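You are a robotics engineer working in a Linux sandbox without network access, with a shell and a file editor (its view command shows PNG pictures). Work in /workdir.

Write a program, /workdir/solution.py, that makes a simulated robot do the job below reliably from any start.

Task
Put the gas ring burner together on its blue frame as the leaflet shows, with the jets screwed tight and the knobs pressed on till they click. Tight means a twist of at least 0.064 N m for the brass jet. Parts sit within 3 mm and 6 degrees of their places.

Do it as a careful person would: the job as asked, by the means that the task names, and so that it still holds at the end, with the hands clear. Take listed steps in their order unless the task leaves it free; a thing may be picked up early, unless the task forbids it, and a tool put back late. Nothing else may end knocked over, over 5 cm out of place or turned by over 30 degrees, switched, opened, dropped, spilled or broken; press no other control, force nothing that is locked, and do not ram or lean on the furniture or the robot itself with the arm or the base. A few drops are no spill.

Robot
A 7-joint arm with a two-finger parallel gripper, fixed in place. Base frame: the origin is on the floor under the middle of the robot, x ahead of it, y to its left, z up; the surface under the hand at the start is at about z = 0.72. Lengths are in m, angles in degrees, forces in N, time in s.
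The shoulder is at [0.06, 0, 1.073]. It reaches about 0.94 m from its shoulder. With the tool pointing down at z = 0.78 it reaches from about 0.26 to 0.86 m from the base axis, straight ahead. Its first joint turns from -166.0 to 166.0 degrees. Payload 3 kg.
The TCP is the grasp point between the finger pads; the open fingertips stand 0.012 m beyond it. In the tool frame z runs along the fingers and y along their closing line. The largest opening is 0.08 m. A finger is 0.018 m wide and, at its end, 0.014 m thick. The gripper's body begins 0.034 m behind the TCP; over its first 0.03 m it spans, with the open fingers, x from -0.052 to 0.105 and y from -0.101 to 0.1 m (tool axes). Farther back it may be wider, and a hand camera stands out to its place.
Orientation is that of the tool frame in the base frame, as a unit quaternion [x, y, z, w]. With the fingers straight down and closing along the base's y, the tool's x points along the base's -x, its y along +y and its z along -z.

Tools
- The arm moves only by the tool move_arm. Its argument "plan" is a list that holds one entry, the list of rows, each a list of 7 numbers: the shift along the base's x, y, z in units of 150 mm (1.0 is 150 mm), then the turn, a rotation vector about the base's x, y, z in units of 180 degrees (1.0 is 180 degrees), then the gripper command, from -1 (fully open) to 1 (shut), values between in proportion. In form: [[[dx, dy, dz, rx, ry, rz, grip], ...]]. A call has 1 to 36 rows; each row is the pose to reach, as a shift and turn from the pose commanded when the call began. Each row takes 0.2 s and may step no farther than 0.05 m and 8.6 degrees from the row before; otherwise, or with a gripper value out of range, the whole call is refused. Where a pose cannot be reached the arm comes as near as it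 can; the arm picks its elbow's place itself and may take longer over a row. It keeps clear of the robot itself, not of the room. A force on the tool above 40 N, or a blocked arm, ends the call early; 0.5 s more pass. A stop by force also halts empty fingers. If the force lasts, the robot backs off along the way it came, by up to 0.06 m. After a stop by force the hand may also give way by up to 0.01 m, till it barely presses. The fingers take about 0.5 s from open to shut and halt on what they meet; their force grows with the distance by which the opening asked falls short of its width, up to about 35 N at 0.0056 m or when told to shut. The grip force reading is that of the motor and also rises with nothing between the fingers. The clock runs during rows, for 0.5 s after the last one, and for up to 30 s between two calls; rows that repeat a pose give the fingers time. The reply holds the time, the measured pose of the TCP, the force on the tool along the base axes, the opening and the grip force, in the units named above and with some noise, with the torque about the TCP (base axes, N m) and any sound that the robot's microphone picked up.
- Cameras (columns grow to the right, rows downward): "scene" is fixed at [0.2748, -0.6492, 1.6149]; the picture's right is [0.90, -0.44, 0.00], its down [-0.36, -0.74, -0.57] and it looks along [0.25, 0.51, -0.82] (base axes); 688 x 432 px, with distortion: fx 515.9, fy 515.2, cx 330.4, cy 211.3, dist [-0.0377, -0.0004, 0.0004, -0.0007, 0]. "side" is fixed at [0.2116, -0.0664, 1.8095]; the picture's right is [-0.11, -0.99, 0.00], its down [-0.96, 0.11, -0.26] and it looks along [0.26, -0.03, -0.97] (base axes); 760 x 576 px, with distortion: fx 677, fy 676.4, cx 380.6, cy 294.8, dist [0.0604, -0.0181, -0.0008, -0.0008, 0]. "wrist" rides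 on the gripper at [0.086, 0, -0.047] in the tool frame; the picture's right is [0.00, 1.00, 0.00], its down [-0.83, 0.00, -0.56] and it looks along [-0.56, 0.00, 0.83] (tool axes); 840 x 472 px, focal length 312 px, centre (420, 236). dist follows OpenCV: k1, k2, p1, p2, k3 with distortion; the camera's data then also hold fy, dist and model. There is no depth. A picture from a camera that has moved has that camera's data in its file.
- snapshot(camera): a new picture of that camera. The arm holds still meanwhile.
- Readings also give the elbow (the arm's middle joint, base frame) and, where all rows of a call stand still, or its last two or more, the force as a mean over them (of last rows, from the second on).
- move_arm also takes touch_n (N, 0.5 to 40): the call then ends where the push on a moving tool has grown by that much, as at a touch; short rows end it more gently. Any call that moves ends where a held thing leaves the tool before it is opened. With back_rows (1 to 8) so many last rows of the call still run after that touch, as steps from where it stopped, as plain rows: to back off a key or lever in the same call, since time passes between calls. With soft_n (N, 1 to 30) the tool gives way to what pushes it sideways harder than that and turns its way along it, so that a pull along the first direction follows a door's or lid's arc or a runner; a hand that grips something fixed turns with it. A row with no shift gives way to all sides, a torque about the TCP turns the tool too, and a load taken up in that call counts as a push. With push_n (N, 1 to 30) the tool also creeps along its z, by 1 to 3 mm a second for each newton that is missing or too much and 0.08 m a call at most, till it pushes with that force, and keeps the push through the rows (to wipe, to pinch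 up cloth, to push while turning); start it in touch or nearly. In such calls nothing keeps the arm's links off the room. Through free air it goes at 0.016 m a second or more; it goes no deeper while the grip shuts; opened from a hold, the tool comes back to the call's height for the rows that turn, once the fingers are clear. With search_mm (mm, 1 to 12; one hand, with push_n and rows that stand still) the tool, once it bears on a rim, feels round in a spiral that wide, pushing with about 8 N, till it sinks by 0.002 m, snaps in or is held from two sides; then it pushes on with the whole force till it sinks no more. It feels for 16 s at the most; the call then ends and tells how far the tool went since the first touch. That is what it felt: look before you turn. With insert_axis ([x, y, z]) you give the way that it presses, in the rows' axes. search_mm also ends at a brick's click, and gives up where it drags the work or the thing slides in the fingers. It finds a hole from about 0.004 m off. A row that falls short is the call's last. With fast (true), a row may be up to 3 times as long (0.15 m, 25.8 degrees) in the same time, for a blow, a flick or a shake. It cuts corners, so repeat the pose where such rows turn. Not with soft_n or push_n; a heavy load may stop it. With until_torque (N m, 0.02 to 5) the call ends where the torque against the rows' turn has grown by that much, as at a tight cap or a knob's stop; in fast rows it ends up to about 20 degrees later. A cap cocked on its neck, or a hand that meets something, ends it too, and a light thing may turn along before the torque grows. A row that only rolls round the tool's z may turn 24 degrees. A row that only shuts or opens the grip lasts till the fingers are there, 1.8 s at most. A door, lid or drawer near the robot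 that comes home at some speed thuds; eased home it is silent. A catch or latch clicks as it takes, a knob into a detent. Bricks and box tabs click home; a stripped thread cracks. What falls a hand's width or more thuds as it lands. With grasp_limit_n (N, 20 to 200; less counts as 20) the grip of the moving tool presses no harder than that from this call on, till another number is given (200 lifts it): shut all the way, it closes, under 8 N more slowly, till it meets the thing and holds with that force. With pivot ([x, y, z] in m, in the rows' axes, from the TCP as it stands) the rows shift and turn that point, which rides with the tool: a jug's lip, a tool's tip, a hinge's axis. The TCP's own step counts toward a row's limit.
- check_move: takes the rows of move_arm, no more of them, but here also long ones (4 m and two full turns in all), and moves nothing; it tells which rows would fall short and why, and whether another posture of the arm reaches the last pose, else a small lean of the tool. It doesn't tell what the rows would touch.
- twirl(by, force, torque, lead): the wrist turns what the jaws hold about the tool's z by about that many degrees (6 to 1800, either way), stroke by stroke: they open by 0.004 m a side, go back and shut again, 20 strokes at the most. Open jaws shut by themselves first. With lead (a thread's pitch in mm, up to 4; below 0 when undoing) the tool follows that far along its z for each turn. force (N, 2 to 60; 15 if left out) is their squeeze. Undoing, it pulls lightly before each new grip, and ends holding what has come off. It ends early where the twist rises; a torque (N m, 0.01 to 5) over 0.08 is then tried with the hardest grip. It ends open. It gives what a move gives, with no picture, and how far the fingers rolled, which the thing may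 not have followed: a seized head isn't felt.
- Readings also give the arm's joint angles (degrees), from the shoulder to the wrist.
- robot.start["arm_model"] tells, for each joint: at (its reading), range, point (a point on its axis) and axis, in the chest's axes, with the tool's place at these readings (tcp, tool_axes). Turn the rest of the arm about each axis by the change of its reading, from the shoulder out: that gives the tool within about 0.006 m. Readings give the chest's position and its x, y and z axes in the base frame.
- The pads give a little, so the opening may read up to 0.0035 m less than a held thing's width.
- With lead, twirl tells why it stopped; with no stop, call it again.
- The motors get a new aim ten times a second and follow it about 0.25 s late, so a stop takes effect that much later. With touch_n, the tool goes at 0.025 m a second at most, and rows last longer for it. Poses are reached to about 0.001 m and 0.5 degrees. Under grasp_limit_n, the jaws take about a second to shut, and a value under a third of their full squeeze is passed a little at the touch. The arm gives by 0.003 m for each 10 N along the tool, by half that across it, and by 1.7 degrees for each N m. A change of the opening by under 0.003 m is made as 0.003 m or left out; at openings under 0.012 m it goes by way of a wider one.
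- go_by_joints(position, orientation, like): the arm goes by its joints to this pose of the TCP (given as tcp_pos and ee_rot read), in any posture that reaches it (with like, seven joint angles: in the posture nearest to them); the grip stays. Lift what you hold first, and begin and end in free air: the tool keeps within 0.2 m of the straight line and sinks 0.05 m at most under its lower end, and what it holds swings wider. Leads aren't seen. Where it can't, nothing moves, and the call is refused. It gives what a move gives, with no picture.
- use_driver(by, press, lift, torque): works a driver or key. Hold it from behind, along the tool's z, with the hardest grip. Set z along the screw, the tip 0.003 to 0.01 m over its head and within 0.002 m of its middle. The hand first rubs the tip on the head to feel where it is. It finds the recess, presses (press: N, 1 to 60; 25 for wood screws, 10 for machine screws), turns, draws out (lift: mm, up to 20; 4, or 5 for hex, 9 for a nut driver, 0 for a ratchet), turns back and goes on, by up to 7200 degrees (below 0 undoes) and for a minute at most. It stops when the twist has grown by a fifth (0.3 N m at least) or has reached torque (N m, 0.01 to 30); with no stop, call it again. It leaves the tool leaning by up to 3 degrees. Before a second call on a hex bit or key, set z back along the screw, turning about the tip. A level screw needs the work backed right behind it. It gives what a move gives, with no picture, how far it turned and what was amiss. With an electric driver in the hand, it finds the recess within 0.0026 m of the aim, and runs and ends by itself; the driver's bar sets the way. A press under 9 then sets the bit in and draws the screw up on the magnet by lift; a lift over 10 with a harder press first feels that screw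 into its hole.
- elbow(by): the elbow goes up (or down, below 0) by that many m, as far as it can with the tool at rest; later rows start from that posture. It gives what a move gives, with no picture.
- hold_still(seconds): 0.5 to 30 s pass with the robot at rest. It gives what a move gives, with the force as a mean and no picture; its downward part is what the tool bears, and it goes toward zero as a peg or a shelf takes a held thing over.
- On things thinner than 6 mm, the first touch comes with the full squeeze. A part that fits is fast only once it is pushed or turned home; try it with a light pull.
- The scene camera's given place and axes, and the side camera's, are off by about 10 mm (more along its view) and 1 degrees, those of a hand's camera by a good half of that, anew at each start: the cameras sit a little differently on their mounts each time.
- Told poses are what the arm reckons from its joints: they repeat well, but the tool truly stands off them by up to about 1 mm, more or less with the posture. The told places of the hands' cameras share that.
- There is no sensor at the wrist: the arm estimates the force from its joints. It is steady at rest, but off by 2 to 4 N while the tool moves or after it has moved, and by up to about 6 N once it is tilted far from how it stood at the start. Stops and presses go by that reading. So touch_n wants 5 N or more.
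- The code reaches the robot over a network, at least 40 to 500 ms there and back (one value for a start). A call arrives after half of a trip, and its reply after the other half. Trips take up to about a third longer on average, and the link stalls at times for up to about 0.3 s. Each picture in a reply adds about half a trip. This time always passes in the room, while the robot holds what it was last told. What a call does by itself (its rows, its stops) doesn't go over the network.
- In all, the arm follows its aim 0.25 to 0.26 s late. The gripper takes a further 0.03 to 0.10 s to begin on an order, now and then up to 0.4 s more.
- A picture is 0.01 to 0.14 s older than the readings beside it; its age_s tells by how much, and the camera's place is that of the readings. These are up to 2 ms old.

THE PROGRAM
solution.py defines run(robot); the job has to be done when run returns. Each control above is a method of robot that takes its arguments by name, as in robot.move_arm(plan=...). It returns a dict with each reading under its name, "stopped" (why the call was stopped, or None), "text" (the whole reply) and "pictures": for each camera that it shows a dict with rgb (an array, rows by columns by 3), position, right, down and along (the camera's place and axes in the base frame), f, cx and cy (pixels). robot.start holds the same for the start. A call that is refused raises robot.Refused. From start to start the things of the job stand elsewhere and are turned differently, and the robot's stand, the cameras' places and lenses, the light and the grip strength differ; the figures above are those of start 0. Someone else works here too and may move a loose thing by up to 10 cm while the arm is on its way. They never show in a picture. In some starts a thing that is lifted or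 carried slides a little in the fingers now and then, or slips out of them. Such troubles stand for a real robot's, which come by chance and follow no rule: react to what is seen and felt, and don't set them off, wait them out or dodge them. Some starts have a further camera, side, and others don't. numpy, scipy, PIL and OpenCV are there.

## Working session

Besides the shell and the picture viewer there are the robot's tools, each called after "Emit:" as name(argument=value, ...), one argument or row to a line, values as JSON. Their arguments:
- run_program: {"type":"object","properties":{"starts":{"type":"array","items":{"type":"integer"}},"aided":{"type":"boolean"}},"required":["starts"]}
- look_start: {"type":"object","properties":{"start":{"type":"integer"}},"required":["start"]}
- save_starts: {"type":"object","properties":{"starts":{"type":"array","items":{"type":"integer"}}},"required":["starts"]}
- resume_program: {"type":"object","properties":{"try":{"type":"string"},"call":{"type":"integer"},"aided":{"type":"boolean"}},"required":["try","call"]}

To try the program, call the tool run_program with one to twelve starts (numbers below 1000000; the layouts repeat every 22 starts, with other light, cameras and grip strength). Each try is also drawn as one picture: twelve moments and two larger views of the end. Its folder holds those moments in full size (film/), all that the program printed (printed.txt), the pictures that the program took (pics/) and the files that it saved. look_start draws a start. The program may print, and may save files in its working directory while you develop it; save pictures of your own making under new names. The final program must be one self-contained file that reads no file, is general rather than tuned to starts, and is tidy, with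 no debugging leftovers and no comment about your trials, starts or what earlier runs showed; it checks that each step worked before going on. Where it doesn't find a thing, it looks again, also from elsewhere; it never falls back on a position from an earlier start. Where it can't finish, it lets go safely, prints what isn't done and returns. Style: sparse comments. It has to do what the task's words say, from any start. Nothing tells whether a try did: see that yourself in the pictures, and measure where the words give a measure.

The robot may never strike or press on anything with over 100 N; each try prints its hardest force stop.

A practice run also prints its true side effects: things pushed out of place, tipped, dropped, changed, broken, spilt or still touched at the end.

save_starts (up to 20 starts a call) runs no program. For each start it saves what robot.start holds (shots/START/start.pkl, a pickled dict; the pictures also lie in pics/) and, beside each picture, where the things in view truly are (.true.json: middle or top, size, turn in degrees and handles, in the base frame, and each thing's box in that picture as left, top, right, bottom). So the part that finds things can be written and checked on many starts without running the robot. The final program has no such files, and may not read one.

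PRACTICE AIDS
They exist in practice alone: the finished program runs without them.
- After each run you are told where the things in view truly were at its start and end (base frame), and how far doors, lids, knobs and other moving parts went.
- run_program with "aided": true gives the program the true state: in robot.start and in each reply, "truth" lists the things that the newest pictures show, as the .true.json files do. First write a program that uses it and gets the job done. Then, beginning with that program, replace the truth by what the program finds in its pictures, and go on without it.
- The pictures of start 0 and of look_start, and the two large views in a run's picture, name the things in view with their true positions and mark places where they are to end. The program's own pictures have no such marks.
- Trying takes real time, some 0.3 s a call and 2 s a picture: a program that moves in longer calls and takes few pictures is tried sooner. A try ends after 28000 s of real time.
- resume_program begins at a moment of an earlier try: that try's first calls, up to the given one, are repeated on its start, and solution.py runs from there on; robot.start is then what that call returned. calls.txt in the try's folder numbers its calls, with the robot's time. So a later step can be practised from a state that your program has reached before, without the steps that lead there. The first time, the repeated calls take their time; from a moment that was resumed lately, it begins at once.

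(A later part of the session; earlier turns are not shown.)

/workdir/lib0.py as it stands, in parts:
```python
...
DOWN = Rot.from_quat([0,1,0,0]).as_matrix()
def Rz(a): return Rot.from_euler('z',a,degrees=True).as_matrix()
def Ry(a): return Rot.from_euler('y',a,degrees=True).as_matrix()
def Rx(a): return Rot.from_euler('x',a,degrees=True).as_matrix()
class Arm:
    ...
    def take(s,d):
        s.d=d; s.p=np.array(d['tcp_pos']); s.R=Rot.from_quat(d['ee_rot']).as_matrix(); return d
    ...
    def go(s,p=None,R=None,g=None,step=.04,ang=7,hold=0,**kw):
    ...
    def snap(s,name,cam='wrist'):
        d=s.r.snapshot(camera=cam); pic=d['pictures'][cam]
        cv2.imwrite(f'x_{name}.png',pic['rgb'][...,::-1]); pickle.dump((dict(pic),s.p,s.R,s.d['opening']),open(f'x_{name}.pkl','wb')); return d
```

View /workdir/v/a.png

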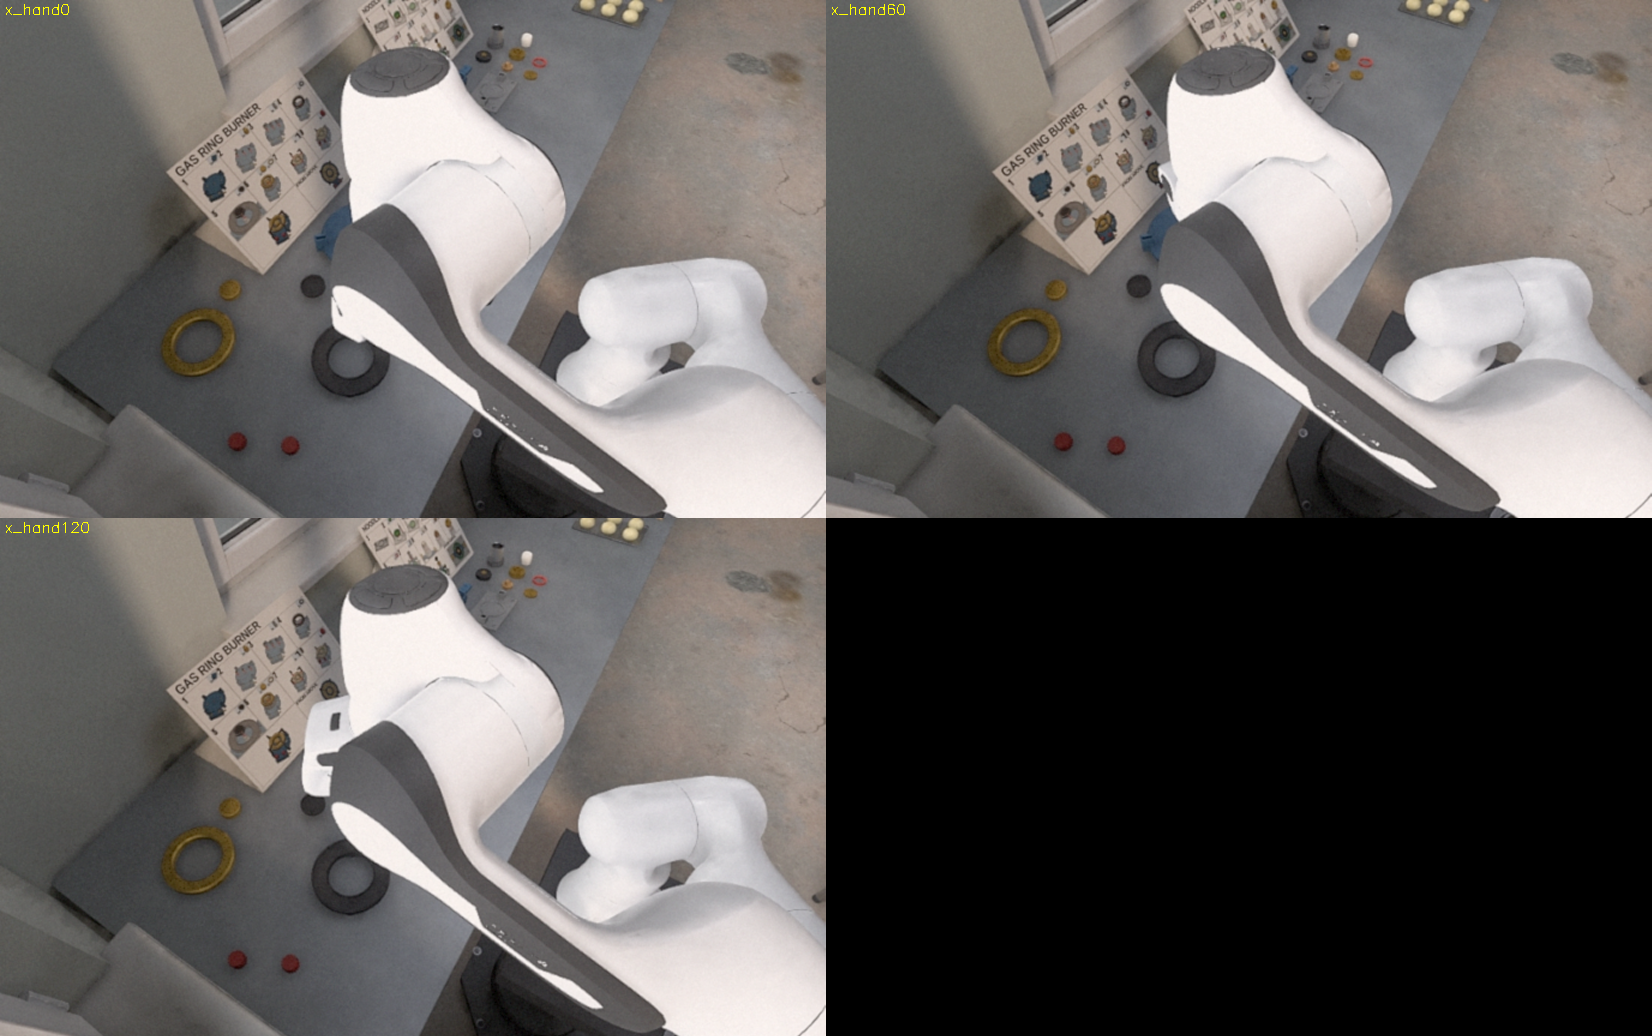

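View /workdir/v/b.png

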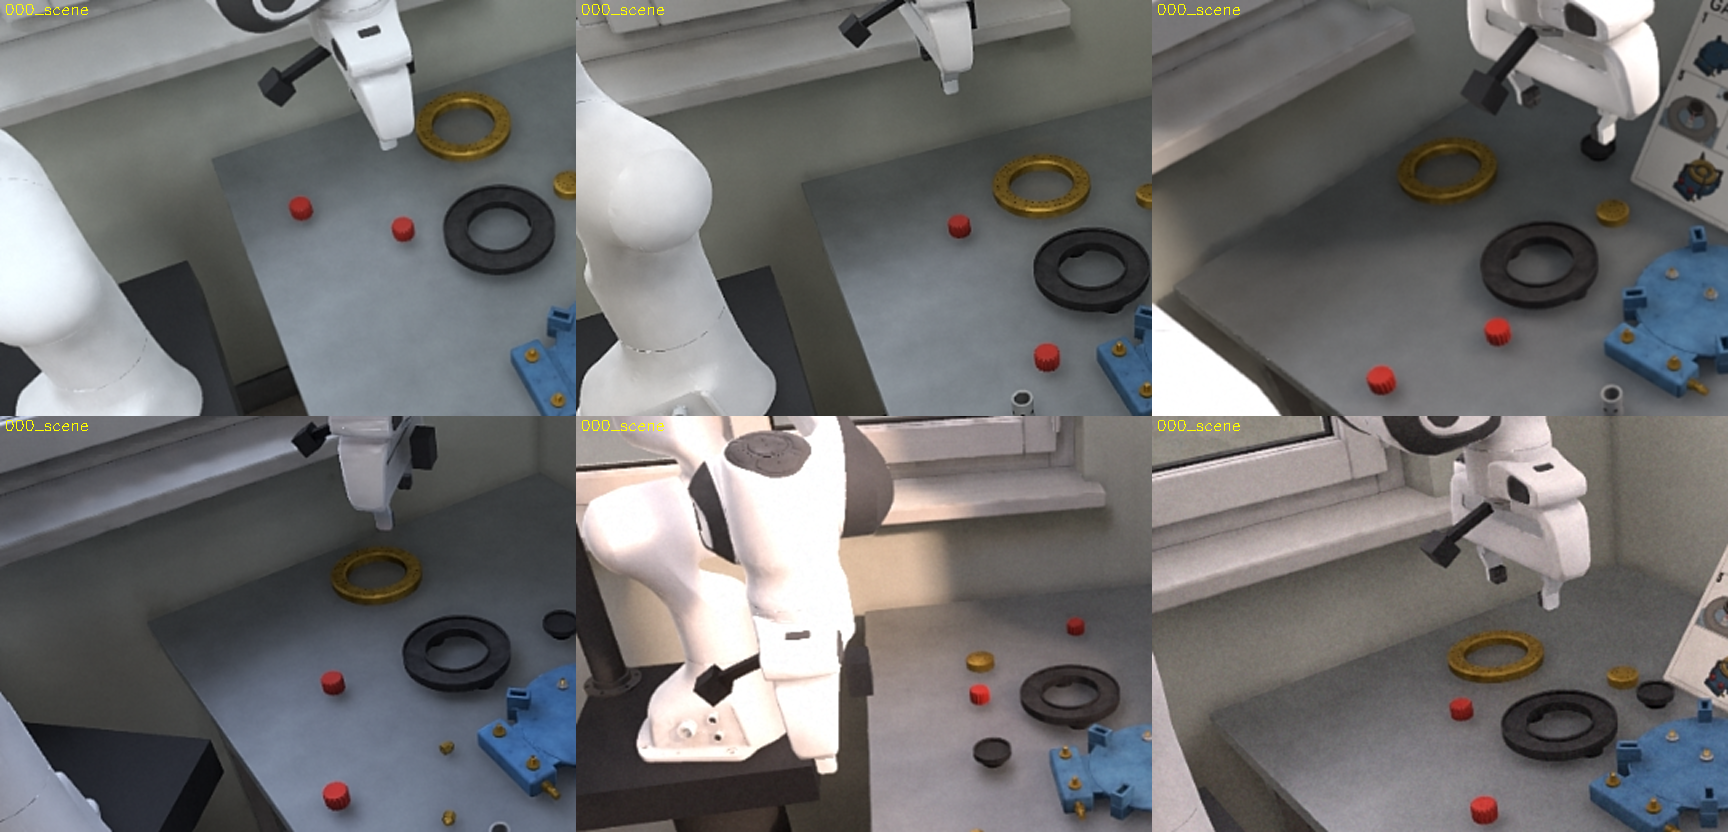

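```bash
cd /workdir; python3 - <<'E'
import pickle,glob,numpy as np
from scipy.spatial.transform import Rotation as Rot
np.set_printoptions(precision=4,suppress=True,linewidth=200)
for f in sorted(glob.glob('runs/003_start0/x_*.pkl')):
    pic,p,R,op=pickle.load(open(f,'rb'))
    C=np.array([pic['right'],pic['down'],pic['along']]).T
    print(f[-8:],R.T@(np.array(pic['position'])-p),(R.T@C).T.ravel())
for s in range(12):
    d=pickle.load(open(f'shots/{s}/start.pkl','rb'));pic=d['pictures']['wrist'];R=Rot.from_quat(d['ee_rot']).as_matrix();p=np.array(d['tcp_pos'])
    C=np.array([pic['right'],pic['down'],pic['along']]).T
    m=d['arm_model']
    print(s,R.T@(np.array(pic['position'])-p),(R.T@C).T.ravel(), np.array(m['tcp'])+d['chest position']-p)
E
python3 mont.py shots/{0,1,2,3,4,5,6,7,8,9,10,11}/pics/000_wrist.png --crop 150 290 690 472 -c 3 -g 1.3 -o v/a.png
```

```text
x_C0.pkl [ 0.0853 -0.0005 -0.0474] [ 0.0016  0.9999  0.0031 -0.8265  0.0031 -0.563  -0.5629 -0.0016  0.8265]
/x_a.pkl [ 0.0858 -0.0003 -0.0474] [ 0.0015  1.      0.0018 -0.8269  0.0023 -0.5624 -0.5623 -0.0006  0.8269]
/x_b.pkl [ 0.0854 -0.0002 -0.0479] [-0.0008  1.      0.0018 -0.827   0.0003 -0.5621 -0.5621 -0.0019  0.827 ]
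x_c0.pkl [ 0.0859 -0.0004 -0.048 ] [-0.0002  1.     -0.0006 -0.8253 -0.0005 -0.5648 -0.5647  0.0003  0.8253]
x_f0.pkl [ 0.0861 -0.     -0.0474] [ 0.0003  1.      0.0015 -0.8266  0.0012 -0.5628 -0.5627 -0.001   0.8266]
x_f1.pkl [ 0.0861 -0.     -0.0476] [-0.0003  1.      0.0019 -0.8261  0.0009 -0.5637 -0.5637 -0.0018  0.8261]
x_f2.pkl [ 0.0852 -0.0001 -0.048 ] [-0.0004  1.      0.0016 -0.8278  0.0006 -0.561  -0.561  -0.0014  0.8278]
x_h0.pkl [ 0.0851 -0.0008 -0.0478] [ 0.0004  1.     -0.0065 -0.8259 -0.0033 -0.564  -0.564   0.0056  0.8258]
x_j0.pkl [ 0.0851 -0.0002 -0.0481] [-0.0008  1.      0.0031 -0.8282  0.001  -0.5603 -0.5603 -0.003   0.8282]
x_j1.pkl [ 0.0857  0.0001 -0.0479] [-0.0006  1.      0.0034 -0.8246  0.0015 -0.5656 -0.5656 -0.0031  0.8246]
x_k0.pkl [ 0.0851 -0.0005 -0.0479] [ 0.0017  1.     -0.001  -0.8273  0.0008 -0.5618 -0.5618  0.0018  0.8273]
x_l0.pkl [ 0.0851  0.     -0.0473] [-0.0003  1.      0.0014 -0.8265  0.0007 -0.563  -0.5629 -0.0013  0.8265]
x_l1.pkl [ 0.0855 -0.0002 -0.0478] [ 0.0019  1.     -0.0003 -0.8271  0.0015 -0.562  -0.5621  0.0012  0.8271]
x_l2.pkl [ 0.0858 -0.0012 -0.0477] [-0.0022  1.      0.003  -0.8261 -0.0001 -0.5635 -0.5635 -0.0037  0.8261]
x_l3.pkl [ 0.0856 -0.0009 -0.0479] [-0.0018  1.      0.003  -0.8265  0.0002 -0.5628 -0.5628 -0.0035  0.8265]
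x_l4.pkl [ 0.0851 -0.0003 -0.0482] [-0.      1.      0.0014 -0.8282  0.0008 -0.5605 -0.5605 -0.0012  0.8282]
x_l5.pkl [ 0.0855 -0.0001 -0.0479] [-0.0003  1.      0.001  -0.8262  0.0004 -0.5635 -0.5635 -0.001   0.8262]
x_l6.pkl [ 0.0852 -0.0008 -0.0477] [ 0.0003  1.      0.0016 -0.8273  0.0011 -0.5618 -0.5618 -0.0011  0.8273]
x_p0.pkl [ 0.0859 -0.0001 -0.0475] [-0.0005  1.      0.0029 -0.8252  0.0012 -0.5648 -0.5648 -0.0027  0.8252]
x_p1.pkl [ 0.0859  0.0006 -0.0478] [ 0.0032  1.0001  0.0005 -0.8257  0.003  -0.5639 -0.564   0.0013  0.8258]
x_r0.pkl [ 0.0858 -0.0003 -0.048 ] [ 0.0027  1.     -0.0001 -0.8255  0.0023 -0.5643 -0.5643  0.0016  0.8256]
x_s0.pkl [ 0.0852 -0.0001 -0.0481] [-0.0002  1.      0.0001 -0.8285 -0.0001 -0.56   -0.56   -0.0002  0.8285]
0 [ 0.0854 -0.0003 -0.0481] [-0.0007  1.      0.0015 -0.8269  0.0003 -0.5624 -0.5624 -0.0017  0.8269] [-0.0001  0.0002 -0.0001]
1 [ 0.0862  0.0005 -0.0481] [-0.0002  1.     -0.0001 -0.8271 -0.0002 -0.562  -0.562  -0.0001  0.8271] [-0.0002 -0.0001  0.0002]
2 [ 0.0853 -0.0002 -0.0481] [ 0.0028  1.      0.001  -0.8273  0.0028 -0.5618 -0.5618  0.0007  0.8273] [ 0.0001 -0.0002  0.0002]
3 [ 0.0881  0.0003 -0.046 ] [ 0.0009  1.     -0.0022 -0.8266 -0.0005 -0.5628 -0.5628  0.0023  0.8266] [ 0.      0.0001 -0.0001]
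4 [ 0.0865  0.     -0.0479] [ 0.0008  1.     -0.0006 -0.8263  0.0004 -0.5633 -0.5633  0.0009  0.8263] [-0.0001  0.     -0.0001]
5 [ 0.0861  0.0006 -0.048 ] [-0.0011  1.      0.0011 -0.8268 -0.0004 -0.5624 -0.5624 -0.0015  0.8268] [ 0.     -0.0003  0.    ]
6 [ 0.0861 -0.0005 -0.0482] [-0.001   1.      0.0002 -0.8271 -0.0007 -0.5621 -0.5621 -0.0008  0.8271] [ 0.     -0.0002 -0.0001]
7 [ 0.0859 -0.0006 -0.0483] [ 0.0018  1.      0.0021 -0.8268  0.0027 -0.5623 -0.5623 -0.0008  0.8268] [ 0.0001 -0.0001  0.    ]
8 [ 0.0861  0.0005 -0.0484] [-0.0002  1.     -0.0015 -0.8265 -0.001  -0.5629 -0.5629  0.0011  0.8265] [ 0.     -0.0001  0.0001]
9 [ 0.085  -0.0004 -0.048 ] [ 0.0012  1.      0.0002 -0.827   0.0011 -0.5624 -0.5624  0.0005  0.827 ] [ 0.0001 -0.0002 -0.0001]
10 [ 0.0852  0.0001 -0.0478] [-0.0009  1.     -0.0018 -0.8276 -0.0018 -0.5613 -0.5613  0.0011  0.8276] [0.0003 0.     0.0002]
11 [ 0.0853 -0.0005 -0.0483] [-0.001   1.      0.     -0.8272 -0.0008 -0.5618 -0.5618 -0.0006  0.8272] [-0.0001  0.      0.0002]
```

View /workdir/v/a.png

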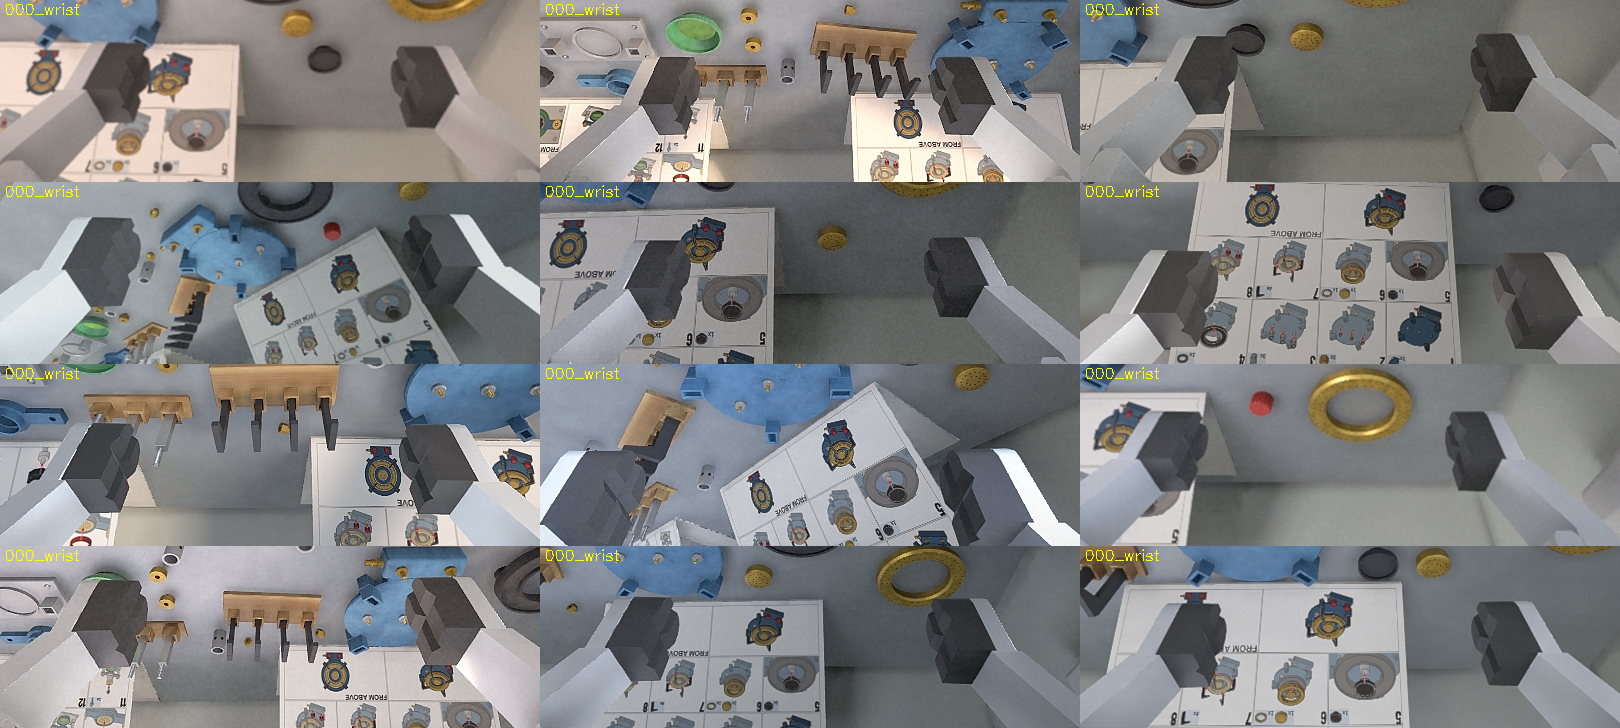

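```bash
cd /workdir; cat > e3.py <<'E'
def look(a,target,dist,yaw,pitch,name,roll=0):
    R=Rz(yaw)@Ry(pitch)@Rx(roll)@DOWN
    al=R@np.array([-.56,0,.83]); c=np.array(target)-al*dist
    a.go(c-R@np.array([.086,0,-.047]),R); p0=a.p.copy();R0=a.R.copy()
    a.take(a.r.hold_still(seconds=.5)); d=a.snap(name); pic=d['pictures']['wrist']
    C=np.array([pic['right'],pic['down'],pic['along']]).T
    print(name,np.round((p0-a.cp)*1e3,1),np.round((a.p-a.cp)*1e3,1),np.round(Rot.from_matrix(a.R@a.cR.T).as_rotvec(degrees=True),2),np.round(a.R.T@(np.array(pic['position'])-a.p)*1e3,1),np.round((a.R.T@C).T.ravel()[[0,2,3]],4),a.d['joint angles'],a.d['stopped'])
def run(robot):
    a=Arm(robot)
    F=np.array([.61,-.14,.74])
    a.go([.55,-.14,.95])
    i=0
    for yaw,pitch,dist in [(0,0,.26),(0,20,.22),(0,0,.18),(-45,0,.2),(-90,0,.2),(-90,20,.2),(-120,10,.22),(-60,-20,.2),(0,-20,.22),(45,0,.2),(90,0,.2),(90,20,.2),(135,10,.22),(170,20,.22),(90,-15,.2),(30,10,.17)]:
        look(a,F,dist,yaw,pitch,f'F{i:02d}'); i+=1
    for k in range(3):
        a.take(robot.hold_still(seconds=.5)); d=robot.snapshot(camera='wrist'); print(a.d['tcp_pos'],a.d['ee_rot'],d['pictures']['wrist']['position'],d['pictures']['wrist']['along'])
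    a.go([.42,-.02,.9],DOWN)
    for g in (-1,-.4,.2,.6,1):
        a.go(g=g,hold=3); a.snap(f'G{g}'); print(g,a.d['opening'])
    a.go(g=-1,hold=2)
    for nm,t,dist,views in [('ring',[.579,.082,.735],.2,[(0,-25),(45,-10),(90,-20),(0,20)]),('head',[.789,.17,.735],.16,[(20,-25),(50,-10)]),('sc',[.713,.121,.73],.16,[(20,-25)]),('lc',[.623,.314,.73],.22,[(80,-15),(40,0)]),('knob',[.456,.145,.73],.15,[(60,-20),(0,10)]),('slv',[.409,-.386,.74],.15,[(-60,-20),(0,10)]),('jet',[.544,-.485,.727],.13,[(-30,0),(-90,0),(30,0)]),('rack',[.66,-.40,.77],.19,[(-90,0),(-45,-10),(0,-10),(45,0)])]:
        for j,(y,p) in enumerate(views):
            a.go([a.cp[0],a.cp[1],max(a.cp[2],.9)])
            R=Rz(y)@Ry(p)@DOWN; c=np.array(t)-R@np.array([-.56,0,.83])*dist-R@np.array([.086,0,-.047])
            a.go([c[0],c[1],.9],R)
            look(a,t,dist,y,p,f'{nm}{j}')
    a.go([.5,-.1,1.05],DOWN)
    for j,(y,p) in enumerate([(70,-35),(30,-35),(-30,-30)]):
        for k,P in enumerate([[.45,.05,1.05],[.62,-.05,1.1]]):
            a.go(P,Rz(y)@Ry(p)@DOWN,hold=2); a.snap(f'room{j}{k}')
    print(robot.go_by_joints(position=[.5,-.1,1.0],orientation=[0,1,0,0],like=[-12,-10,0,140,0,50,-12])['text'])
    print(robot.check_move(plan=[[[3,0,-1,0,0,0,-1]]])['text'])
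E
cat lib0.py e3.py > solution.py
```

```text
(no output)
```

Emit:
run_program(
  starts=[0],
)

```text
start 0: the program ran to its end; ended at 230 s after 182 calls; force stops 0; side effects: none; picture: runs/005_start0/film.png
truly, at the start (base frame, m): air sleeve middle [0.399, -0.197, 0.738], turned 78.0 degrees; air sleeve middle [0.398, -0.26, 0.738], turned 118.0 degrees; air sleeve middle [0.409, -0.386, 0.738], turned 151.0 degrees; outer burner ring middle [0.579, 0.082, 0.732], turned -179.0 degrees; inner burner head middle [0.789, 0.17, 0.732], turned 80.0 degrees; large brass crown middle [0.623, 0.314, 0.728], turned -4.0 degrees; small brass crown middle [0.713, 0.121, 0.729], turned 93.0 degrees; pan support middle [0.661, -0.383, 0.768], turned -2.0 degrees; pan support middle [0.659, -0.426, 0.768], turned -2.0 degrees; pan support middle [0.658, -0.47, 0.768], turned -2.0 degrees; pan support middle [0.656, -0.514, 0.768], turned -2.0 degrees; brass jet middle [0.449, -0.218, 0.727], turned 34.0 degrees; brass jet middle [0.506, -0.321, 0.727], turned 35.0 degrees; brass jet middle [0.544, -0.485, 0.727], turned -120.0 degrees; red valve knob middle [0.456, 0.145, 0.731], turned -68.0 degrees; red valve knob middle [0.336, 0.251, 0.731], turned -13.0 degrees
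truly, at the end (base frame, m): air sleeve middle [0.399, -0.197, 0.738], turned 78.0 degrees; air sleeve middle [0.398, -0.26, 0.738], turned 118.0 degrees; air sleeve middle [0.409, -0.386, 0.738], turned 151.0 degrees; outer burner ring middle [0.579, 0.082, 0.732], turned -179.0 degrees; inner burner head middle [0.789, 0.17, 0.732], turned 80.0 degrees; large brass crown middle [0.623, 0.314, 0.728], turned -4.0 degrees; small brass crown middle [0.713, 0.121, 0.729], turned 93.0 degrees; pan support middle [0.661, -0.383, 0.768], turned -2.0 degrees; pan support middle [0.659, -0.426, 0.768], turned -2.0 degrees; pan support middle [0.658, -0.47, 0.768], turned -2.0 degrees; pan support middle [0.656, -0.514, 0.768], turned -2.0 degrees; brass jet middle [0.449, -0.218, 0.727], turned 34.0 degrees; brass jet middle [0.506, -0.321, 0.727], turned 35.0 degrees; brass jet middle [0.544, -0.485, 0.727], turned -120.0 degrees; red valve knob middle [0.456, 0.145, 0.731], turned -68.0 degrees; red valve knob middle [0.336, 0.251, 0.731], turned -13.0 degrees
] [-116.8, -34.3, 137.9, 117.6, 58.1, 41.2, -98.7] None
lc1 [0.4 0.4 0. ] [0.2 0.4 0.1] [-0.11 -0.04 -0.12] [ 86.   -0.2 -47.9] [-2.000e-04  1.000e-03 -8.272e-01] [-100.5, -43.1, 124.9, 111.6, 46.3, 50.7, -40.2] None
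knob0 [-0.3  0.2  0.3] [-0.4  0.3  0.5] [-0.06 -0.11  0.03] [ 85.8  -0.5 -48. ] [-1.000e-04  5.000e-04 -8.272e-01] [-39.7, 22.6, 51.1, 161.4, 10.7, -8.7, -63.5] None
knob1 [-0.5 -0.2 -0.5] [-0.4 -0.1 -0.2] [-0.12  0.1  -0.1 ] [ 85.4  -0.5 -48. ] [ 0.0012  0.0016 -0.8273] [-122.1, -20.9, 144.2, 141.2, 28.7, 34.7, -2.5] None
slv0 [ 0.1  0.4 -0.4] [ 0.   0.6 -0.1] [-0.03  0.2  -0.08] [ 85.2   0.1 -47.7] [ 1.300e-03 -4.000e-04 -8.264e-01] [-95.6, 27.8, 39.2, 137.4, -91.5, 16.3, 85.7] None
slv1 [-0.   1.  -0.1] [-0.2  0.8  0.2] [-0.11 -0.13  0.01] [ 85.4  -0.4 -48. ] [-3.000e-04  1.000e-03 -8.269e-01] [-100.0, 42.8, 55.7, 121.8, -55.1, 54.3, -8.2] None
jet0 [-0.1  0.3  0.2] [-0.3  0.5  0.3] [-0.14 -0.08  0.2 ] [ 85.2   0.2 -47.7] [ 3.00e-04  1.00e-03 -8.27e-01] [-80.6, 61.0, 45.8, 86.8, -50.5, 54.3, 10.9] None
jet1 [ 0.2 -0.3  0.8] [-0.2  0.1  0.5] [-0.08 -0.08 -0.08] [ 85.4   0.5 -47.6] [ 3.000e-04  1.000e-04 -8.255e-01] [-76.5, 56.2, 37.6, 88.5, -41.6, 49.8, 66.5] None
jet2 [-0.6  0.8 -0.7] [-0.8  0.7 -0.3] [-0.08 -0.14  0.02] [ 85.5  -0.3 -48. ] [-0.0009  0.0015 -0.8276] [-85.5, 64.7, 53.1, 88.9, -58.9, 57.5, -44.3] None
rack0 [0.1 0.5 0.1] [-0.2  0.3  0.1] [ 0.08  0.08 -0.  ] [ 85.3   0.4 -48. ] [ 2.00e-04  2.00e-04 -8.26e-01] [-64.6, 50.2, 42.6, 85.4, -37.2, 59.3, 77.1] None
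rack1 [-0.2  0.6  0. ] [-0.5  0.5  0.1] [-0.23 -0.1  -0.26] [ 85.4   0.  -47.9] [ 0.0011  0.0018 -0.8273] [-74.8, 45.7, 47.9, 101.6, -51.0, 44.7, 43.0] None
rack2 [ 0.1  0.5 -0.1] [-0.3  0.1  0. ] [-0.11  0.02 -0.01] [ 85.3  -0.1 -47.9] [ 3.000e-04  6.000e-04 -8.269e-01] [-84.5, 54.3, 57.3, 98.4, -51.5, 48.8, -8.5] None
rack3 [0.8 0.6 0. ] [0.4 0.4 0. ] [ 0.04 -0.11 -0.08] [ 85.9  -0.3 -47.9] [-3.000e-04  2.000e-04 -8.279e-01] [-75.9, 61.5, 59.2, 81.6, -54.5, 68.0, -54.4] None
clock: 229.4
tcp_pos: [0.5001, -0.0999, 0.9997]
ee_rot: [0.001, 1.0, 0.0, -0.001]
ft_force: [0.9, -1.7, -2.6]
moment: [0.15, 0.07, -0.16]
opening: 0.0799
grip_force: 0.0
joint angles: [-13.2, -10.9, 0.5, 142.3, 0.1, 48.8, -12.7]
elbow: [0.081, -0.0038, 1.3991]
chest position: [-0.0001, 0.0001, 1.0728]
chest axes: [[1.0, 0.0, 0.0], [0.0, 1.0, 0.0], [0.0, 0.0, 1.0]]
would fall short: row 1 (row 1: the arm is stretched; short by 0.094 m and 0.0 degrees; no clear posture reaches the last pose from here)
```

```bash
cd /workdir; cut -c1-330 runs/005*/printed.txt
```

```text
F00 [0.  1.  0.1] [-0.1  1.1  0.4] [0. 0. 0.] [ 85.4  -0.1 -47.8] [-5.000e-04  2.100e-03 -8.271e-01] [-0.6, 8.3, -15.0, 135.2, 3.5, 36.8, -18.3] None
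F01 [-0.3  0.7  0.5] [-0.6  1.1  0.6] [ 0.21 -0.08 -0.15] [ 85.6  -0.3 -48.1] [-0.0012  0.0019 -0.8271] [-0.6, 30.2, -13.6, 103.7, 2.6, 66.3, -14.8] None
F02 [0.5 1.2 0.3] [0.2 1.  0.1] [ 0.   -0.   -0.11] [ 85.4  -0.5 -48. ] [ 0.0011  0.0009 -0.8271] [-2.7, 22.6, -11.4, 126.5, 8.4, 31.6, -20.3] None
F03 [-0.7  0.2  0.5] [-0.6  0.3  0.6] [ 0.11 -0.04 -0.03] [ 85.2   0.3 -47.9] [-6.00e-04  1.80e-03 -8.27e-01] [7.1, 20.1, -19.4, 128.2, 12.2, 33.4, 23.7] None
F04 [-0.4  0.4  0.1] [-0.3  0.2  0.1] [ 0.08 -0.08  0.  ] [ 85.4   0.5 -48. ] [-2.000e-04  4.000e-04 -8.267e-01] [14.8, 23.5, -26.1, 124.5, 17.9, 35.4, 66.0] None
F05 [-0.1  0.2 -0.4] [-0.3  0.3 -0.1] [-0.05  0.07  0.09] [ 85.6   0.5 -47.7] [-1.100e-03  6.000e-04 -8.258e-01] [-2.2, 26.6, -18.7, 115.6, 35.1, 52.0, 45.2] None
F06 [-0.4  0.1 -0.4] [-0.4 -0.  -0.5] [-0.13 -0.14 -0.04] [ 85.7   0.2 -48. ] [ 7.00e-04 -6.00e-04 -8.27e-01] [10.6, 21.4, -25.1, 123.6, 31.1, 37.7, 82.3] None
F07 [-0.1  0.5 -0.5] [-0.2  0.3 -0. ] [0.06 0.15 0.03] [ 85.3   0.1 -48. ] [ 3.000e-04  1.000e-04 -8.265e-01] [34.7, 22.8, -40.5, 139.9, -10.7, 11.8, 68.1] None
F08 [0.1 1.2 0.2] [-0.4  0.1  0. ] [0.11 0.08 0.02] [ 85.3  -0.4 -47.9] [ 0.001   0.0018 -0.8273] [-55.4, 15.3, 32.2, 150.1, -20.8, -1.2, -4.6] None
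F09 [ 0.1 -0.4  0.2] [-0.5  0.1  0.2] [-0.    0.   -0.08] [ 85.9  -0.6 -47.8] [-8.000e-04  1.100e-03 -8.277e-01] [-59.1, 27.2, 41.8, 125.1, -29.9, 37.8, -41.0] None
F10 [-0.5  0.6  0.1] [-0.6  0.5  0.2] [-0.24  0.08 -0.16] [ 86.1  -0.7 -47.7] [ 2.000e-03  1.000e-04 -8.272e-01] [-64.7, 33.9, 48.6, 120.1, -38.4, 42.8, -81.1] None
F11 [-0.1 -0.1  0.4] [-0.2  0.4 -0. ] [ 0.13  0.15 -0.11] [ 86.4  -0.4 -48.1] [ 2.000e-04 -5.000e-04 -8.278e-01] [-47.9, 27.6, 39.8, 122.5, -55.4, 46.6, -58.6] None
F12 [-0.2  0.7  0.3] [-0.3  0.2  0.3] [-0.01  0.2   0.15] [ 86.5   0.3 -47.9] [-0.0016 -0.0014 -0.8273] [-66.2, 30.6, 51.8, 124.0, -50.2, 37.3, -114.3] None
F13 [-0.2  0.2  0.5] [-0.1  0.2  0.4] [-0.  -0.   0.1] [ 86.1   0.4 -47.7] [-1.00e-04 -8.00e-04 -8.27e-01] [-76.1, 30.0, 55.3, 133.1, -65.4, 19.7, -138.1] None
F14 [-0.6  0.4 -0.2] [-0.4  0.2  0.3] [ 0.11  0.02 -0.16] [ 86.1  -0.6 -48.1] [ 1.700e-03 -4.000e-04 -8.279e-01] [-71.4, 41.6, 51.1, 114.5, -24.7, 46.5, -97.9] None
F15 [ 0.1 -0.   0.2] [-0.1  0.5  0.1] [-0.05 -0.03 -0.08] [ 85.9  -0.5 -47.8] [ 3.000e-04  1.500e-03 -8.269e-01] [-40.9, 32.0, 29.6, 115.1, -30.4, 48.2, -21.4] None
[0.6162, -0.1359, 0.8344] [-0.257, 0.962, -0.023, -0.084] [ 0.5503 -0.1743  0.8964] [ 0.3566  0.2028 -0.912 ]
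[0.6162, -0.1359, 0.8344] [-0.257, 0.962, -0.023, -0.084] [ 0.5503 -0.1743  0.8964] [ 0.3565  0.2028 -0.912 ]
[0.6162, -0.1359, 0.8344] [-0.257, 0.962, -0.023, -0.084] [ 0.5503 -0.1743  0.8964] [ 0.3565  0.2028 -0.912 ]
-1 0.0799
-0.4 0.0559
0.2 0.0321
0.6 0.0159
1 0.0
ring0 [-0.2  1.4 -0.5] [-0.1  0.4 -0.2] [-0.22  0.04 -0.05] [ 85.1  -0.3 -47.7] [-0.0009  0.0013 -0.8276] [-134.1, -18.5, 143.5, 157.9, -16.6, -18.1, 30.2] None
ring1 [-0.2 -0.3  0.2] [-0.4  0.1  0.4] [ 0.1  -0.01 -0.15] [ 86.   -0.8 -47.8] [ 9.000e-04 -7.000e-04 -8.271e-01] [-129.8, -17.7, 139.4, 141.3, 47.3, 23.5, -76.7] None
ring2 [ 0.   0.5 -0.4] [-0.3  0.7 -0.2] [-0.13 -0.15 -0.11] [ 85.9  -0.3 -48.2] [ 0.0015 -0.     -0.8275] [-136.4, -28.2, 134.5, 128.5, 58.9, 48.1, -135.8] None
ring3 [ 0.  -0.2 -0.1] [-0.1 -0.1  0.1] [-0.13 -0.08 -0.09] [ 85.5  -0.1 -48.1] [-5.000e-04 -4.000e-04 -8.273e-01] [-117.9, -48.5, 118.7, 109.7, 44.1, 74.2, -20.9] None
head0 [-0.2  0.1 -0.2] [-0.4  0.5  0.3] [ 0.03  0.15 -0.05] [ 85.5  -0.5 -47.7] [ 9.000e-04  7.000e-04 -8.274e-01] [-127.6, -54.8, 137.7, 99.2, 78.8, 28.7, -57.8] None
head1 [-0.   0.6  0.7] [0.1 0.4 0. ] [ 0.07 -0.09 -0.11] [ 85.9  -0.6 -47.9] [ 7.000e-04 -6.000e-04 -8.275e-01] [-135.8, -58.9, 136.5, 83.8, 56.9, 51.6, -68.3] None
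sc0 [-0.1  0.4  0.3] [-0.6  0.1  0.1] [ 0.07 -0.21  0.06] [ 85.4  -0.5 -47.7] [ 1.000e-04  9.000e-04 -8.278e-01] [-125.5, -45.2, 138.5, 115.6, 90.8, 24.1, -75.9] None
lc0 [-0.7 -0.1 -0.3] [-0.9 -0.2 -0.1] [ 0.08 -0.05 -0.23] [ 85.9  -0.6 -47.7] [ 0.0009 -0.0015 -0.8277] [-116.8, -34.3, 137.9, 117.6, 58.1, 41.2, -98.7] None
lc1 [0.4 0.4 0. ] [0.2 0.4 0.1] [-0.11 -0.04 -0.12] [ 86.   -0.2 -47.9] [-2.000e-04  1.000e-03 -8.272e-01] [-100.5, -43.1, 124.9, 111.6, 46.3, 50.7, -40.2] None
knob0 [-0.3  0.2  0.3] [-0.4  0.3  0.5] [-0.06 -0.11  0.03] [ 85.8  -0.5 -48. ] [-1.000e-04  5.000e-04 -8.272e-01] [-39.7, 22.6, 51.1, 161.4, 10.7, -8.7, -63.5] None
knob1 [-0.5 -0.2 -0.5] [-0.4 -0.1 -0.2] [-0.12  0.1  -0.1 ] [ 85.4  -0.5 -48. ] [ 0.0012  0.0016 -0.8273] [-122.1, -20.9, 144.2, 141.2, 28.7, 34.7, -2.5] None
slv0 [ 0.1  0.4 -0.4] [ 0.   0.6 -0.1] [-0.03  0.2  -0.08] [ 85.2   0.1 -47.7] [ 1.300e-03 -4.000e-04 -8.264e-01] [-95.6, 27.8, 39.2, 137.4, -91.5, 16.3, 85.7] None
slv1 [-0.   1.  -0.1] [-0.2  0.8  0.2] [-0.11 -0.13  0.01] [ 85.4  -0.4 -48. ] [-3.000e-04  1.000e-03 -8.269e-01] [-100.0, 42.8, 55.7, 121.8, -55.1, 54.3, -8.2] None
jet0 [-0.1  0.3  0.2] [-0.3  0.5  0.3] [-0.14 -0.08  0.2 ] [ 85.2   0.2 -47.7] [ 3.00e-04  1.00e-03 -8.27e-01] [-80.6, 61.0, 45.8, 86.8, -50.5, 54.3, 10.9] None
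jet1 [ 0.2 -0.3  0.8] [-0.2  0.1  0.5] [-0.08 -0.08 -0.08] [ 85.4   0.5 -47.6] [ 3.000e-04  1.000e-04 -8.255e-01] [-76.5, 56.2, 37.6, 88.5, -41.6, 49.8, 66.5] None
jet2 [-0.6  0.8 -0.7] [-0.8  0.7 -0.3] [-0.08 -0.14  0.02] [ 85.5  -0.3 -48. ] [-0.0009  0.0015 -0.8276] [-85.5, 64.7, 53.1, 88.9, -58.9, 57.5, -44.3] None
rack0 [0.1 0.5 0.1] [-0.2  0.3  0.1] [ 0.08  0.08 -0.  ] [ 85.3   0.4 -48. ] [ 2.00e-04  2.00e-04 -8.26e-01] [-64.6, 50.2, 42.6, 85.4, -37.2, 59.3, 77.1] None
rack1 [-0.2  0.6  0. ] [-0.5  0.5  0.1] [-0.23 -0.1  -0.26] [ 85.4   0.  -47.9] [ 0.0011  0.0018 -0.8273] [-74.8, 45.7, 47.9, 101.6, -51.0, 44.7, 43.0] None
rack2 [ 0.1  0.5 -0.1] [-0.3  0.1  0. ] [-0.11  0.02 -0.01] [ 85.3  -0.1 -47.9] [ 3.000e-04  6.000e-04 -8.269e-01] [-84.5, 54.3, 57.3, 98.4, -51.5, 48.8, -8.5] None
rack3 [0.8 0.6 0. ] [0.4 0.4 0. ] [ 0.04 -0.11 -0.08] [ 85.9  -0.3 -47.9] [-3.000e-04  2.000e-04 -8.279e-01] [-75.9, 61.5, 59.2, 81.6, -54.5, 68.0, -54.4] None
clock: 229.4
tcp_pos: [0.5001, -0.0999, 0.9997]
ee_rot: [0.001, 1.0, 0.0, -0.001]
ft_force: [0.9, -1.7, -2.6]
moment: [0.15, 0.07, -0.16]
opening: 0.0799
grip_force: 0.0
joint angles: [-13.2, -10.9, 0.5, 142.3, 0.1, 48.8, -12.7]
elbow: [0.081, -0.0038, 1.3991]
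chest position: [-0.0001, 0.0001, 1.0728]
chest axes: [[1.0, 0.0, 0.0], [0.0, 1.0, 0.0], [0.0, 0.0, 1.0]]
would fall short: row 1 (row 1: the arm is stretched; short by 0.094 m and 0.0 degrees; no clear posture reaches the last pose from here)
```

```bash
cd /workdir/runs/005_start0; python3 ../../mont.py x_F0[0-7].png -c 2 -o /workdir/v/a.png; python3 ../../mont.py x_ring?.png x_head?.png x_sc0.png x_lc0.png -c 2 -g 1.5 -o /workdir/v/b.png;  python3 ../../mont.py x_room*.png x_rack[01].png -c 2 -g 1.3 -r -o /workdir/v/c.png
```

```text
(no output)
```

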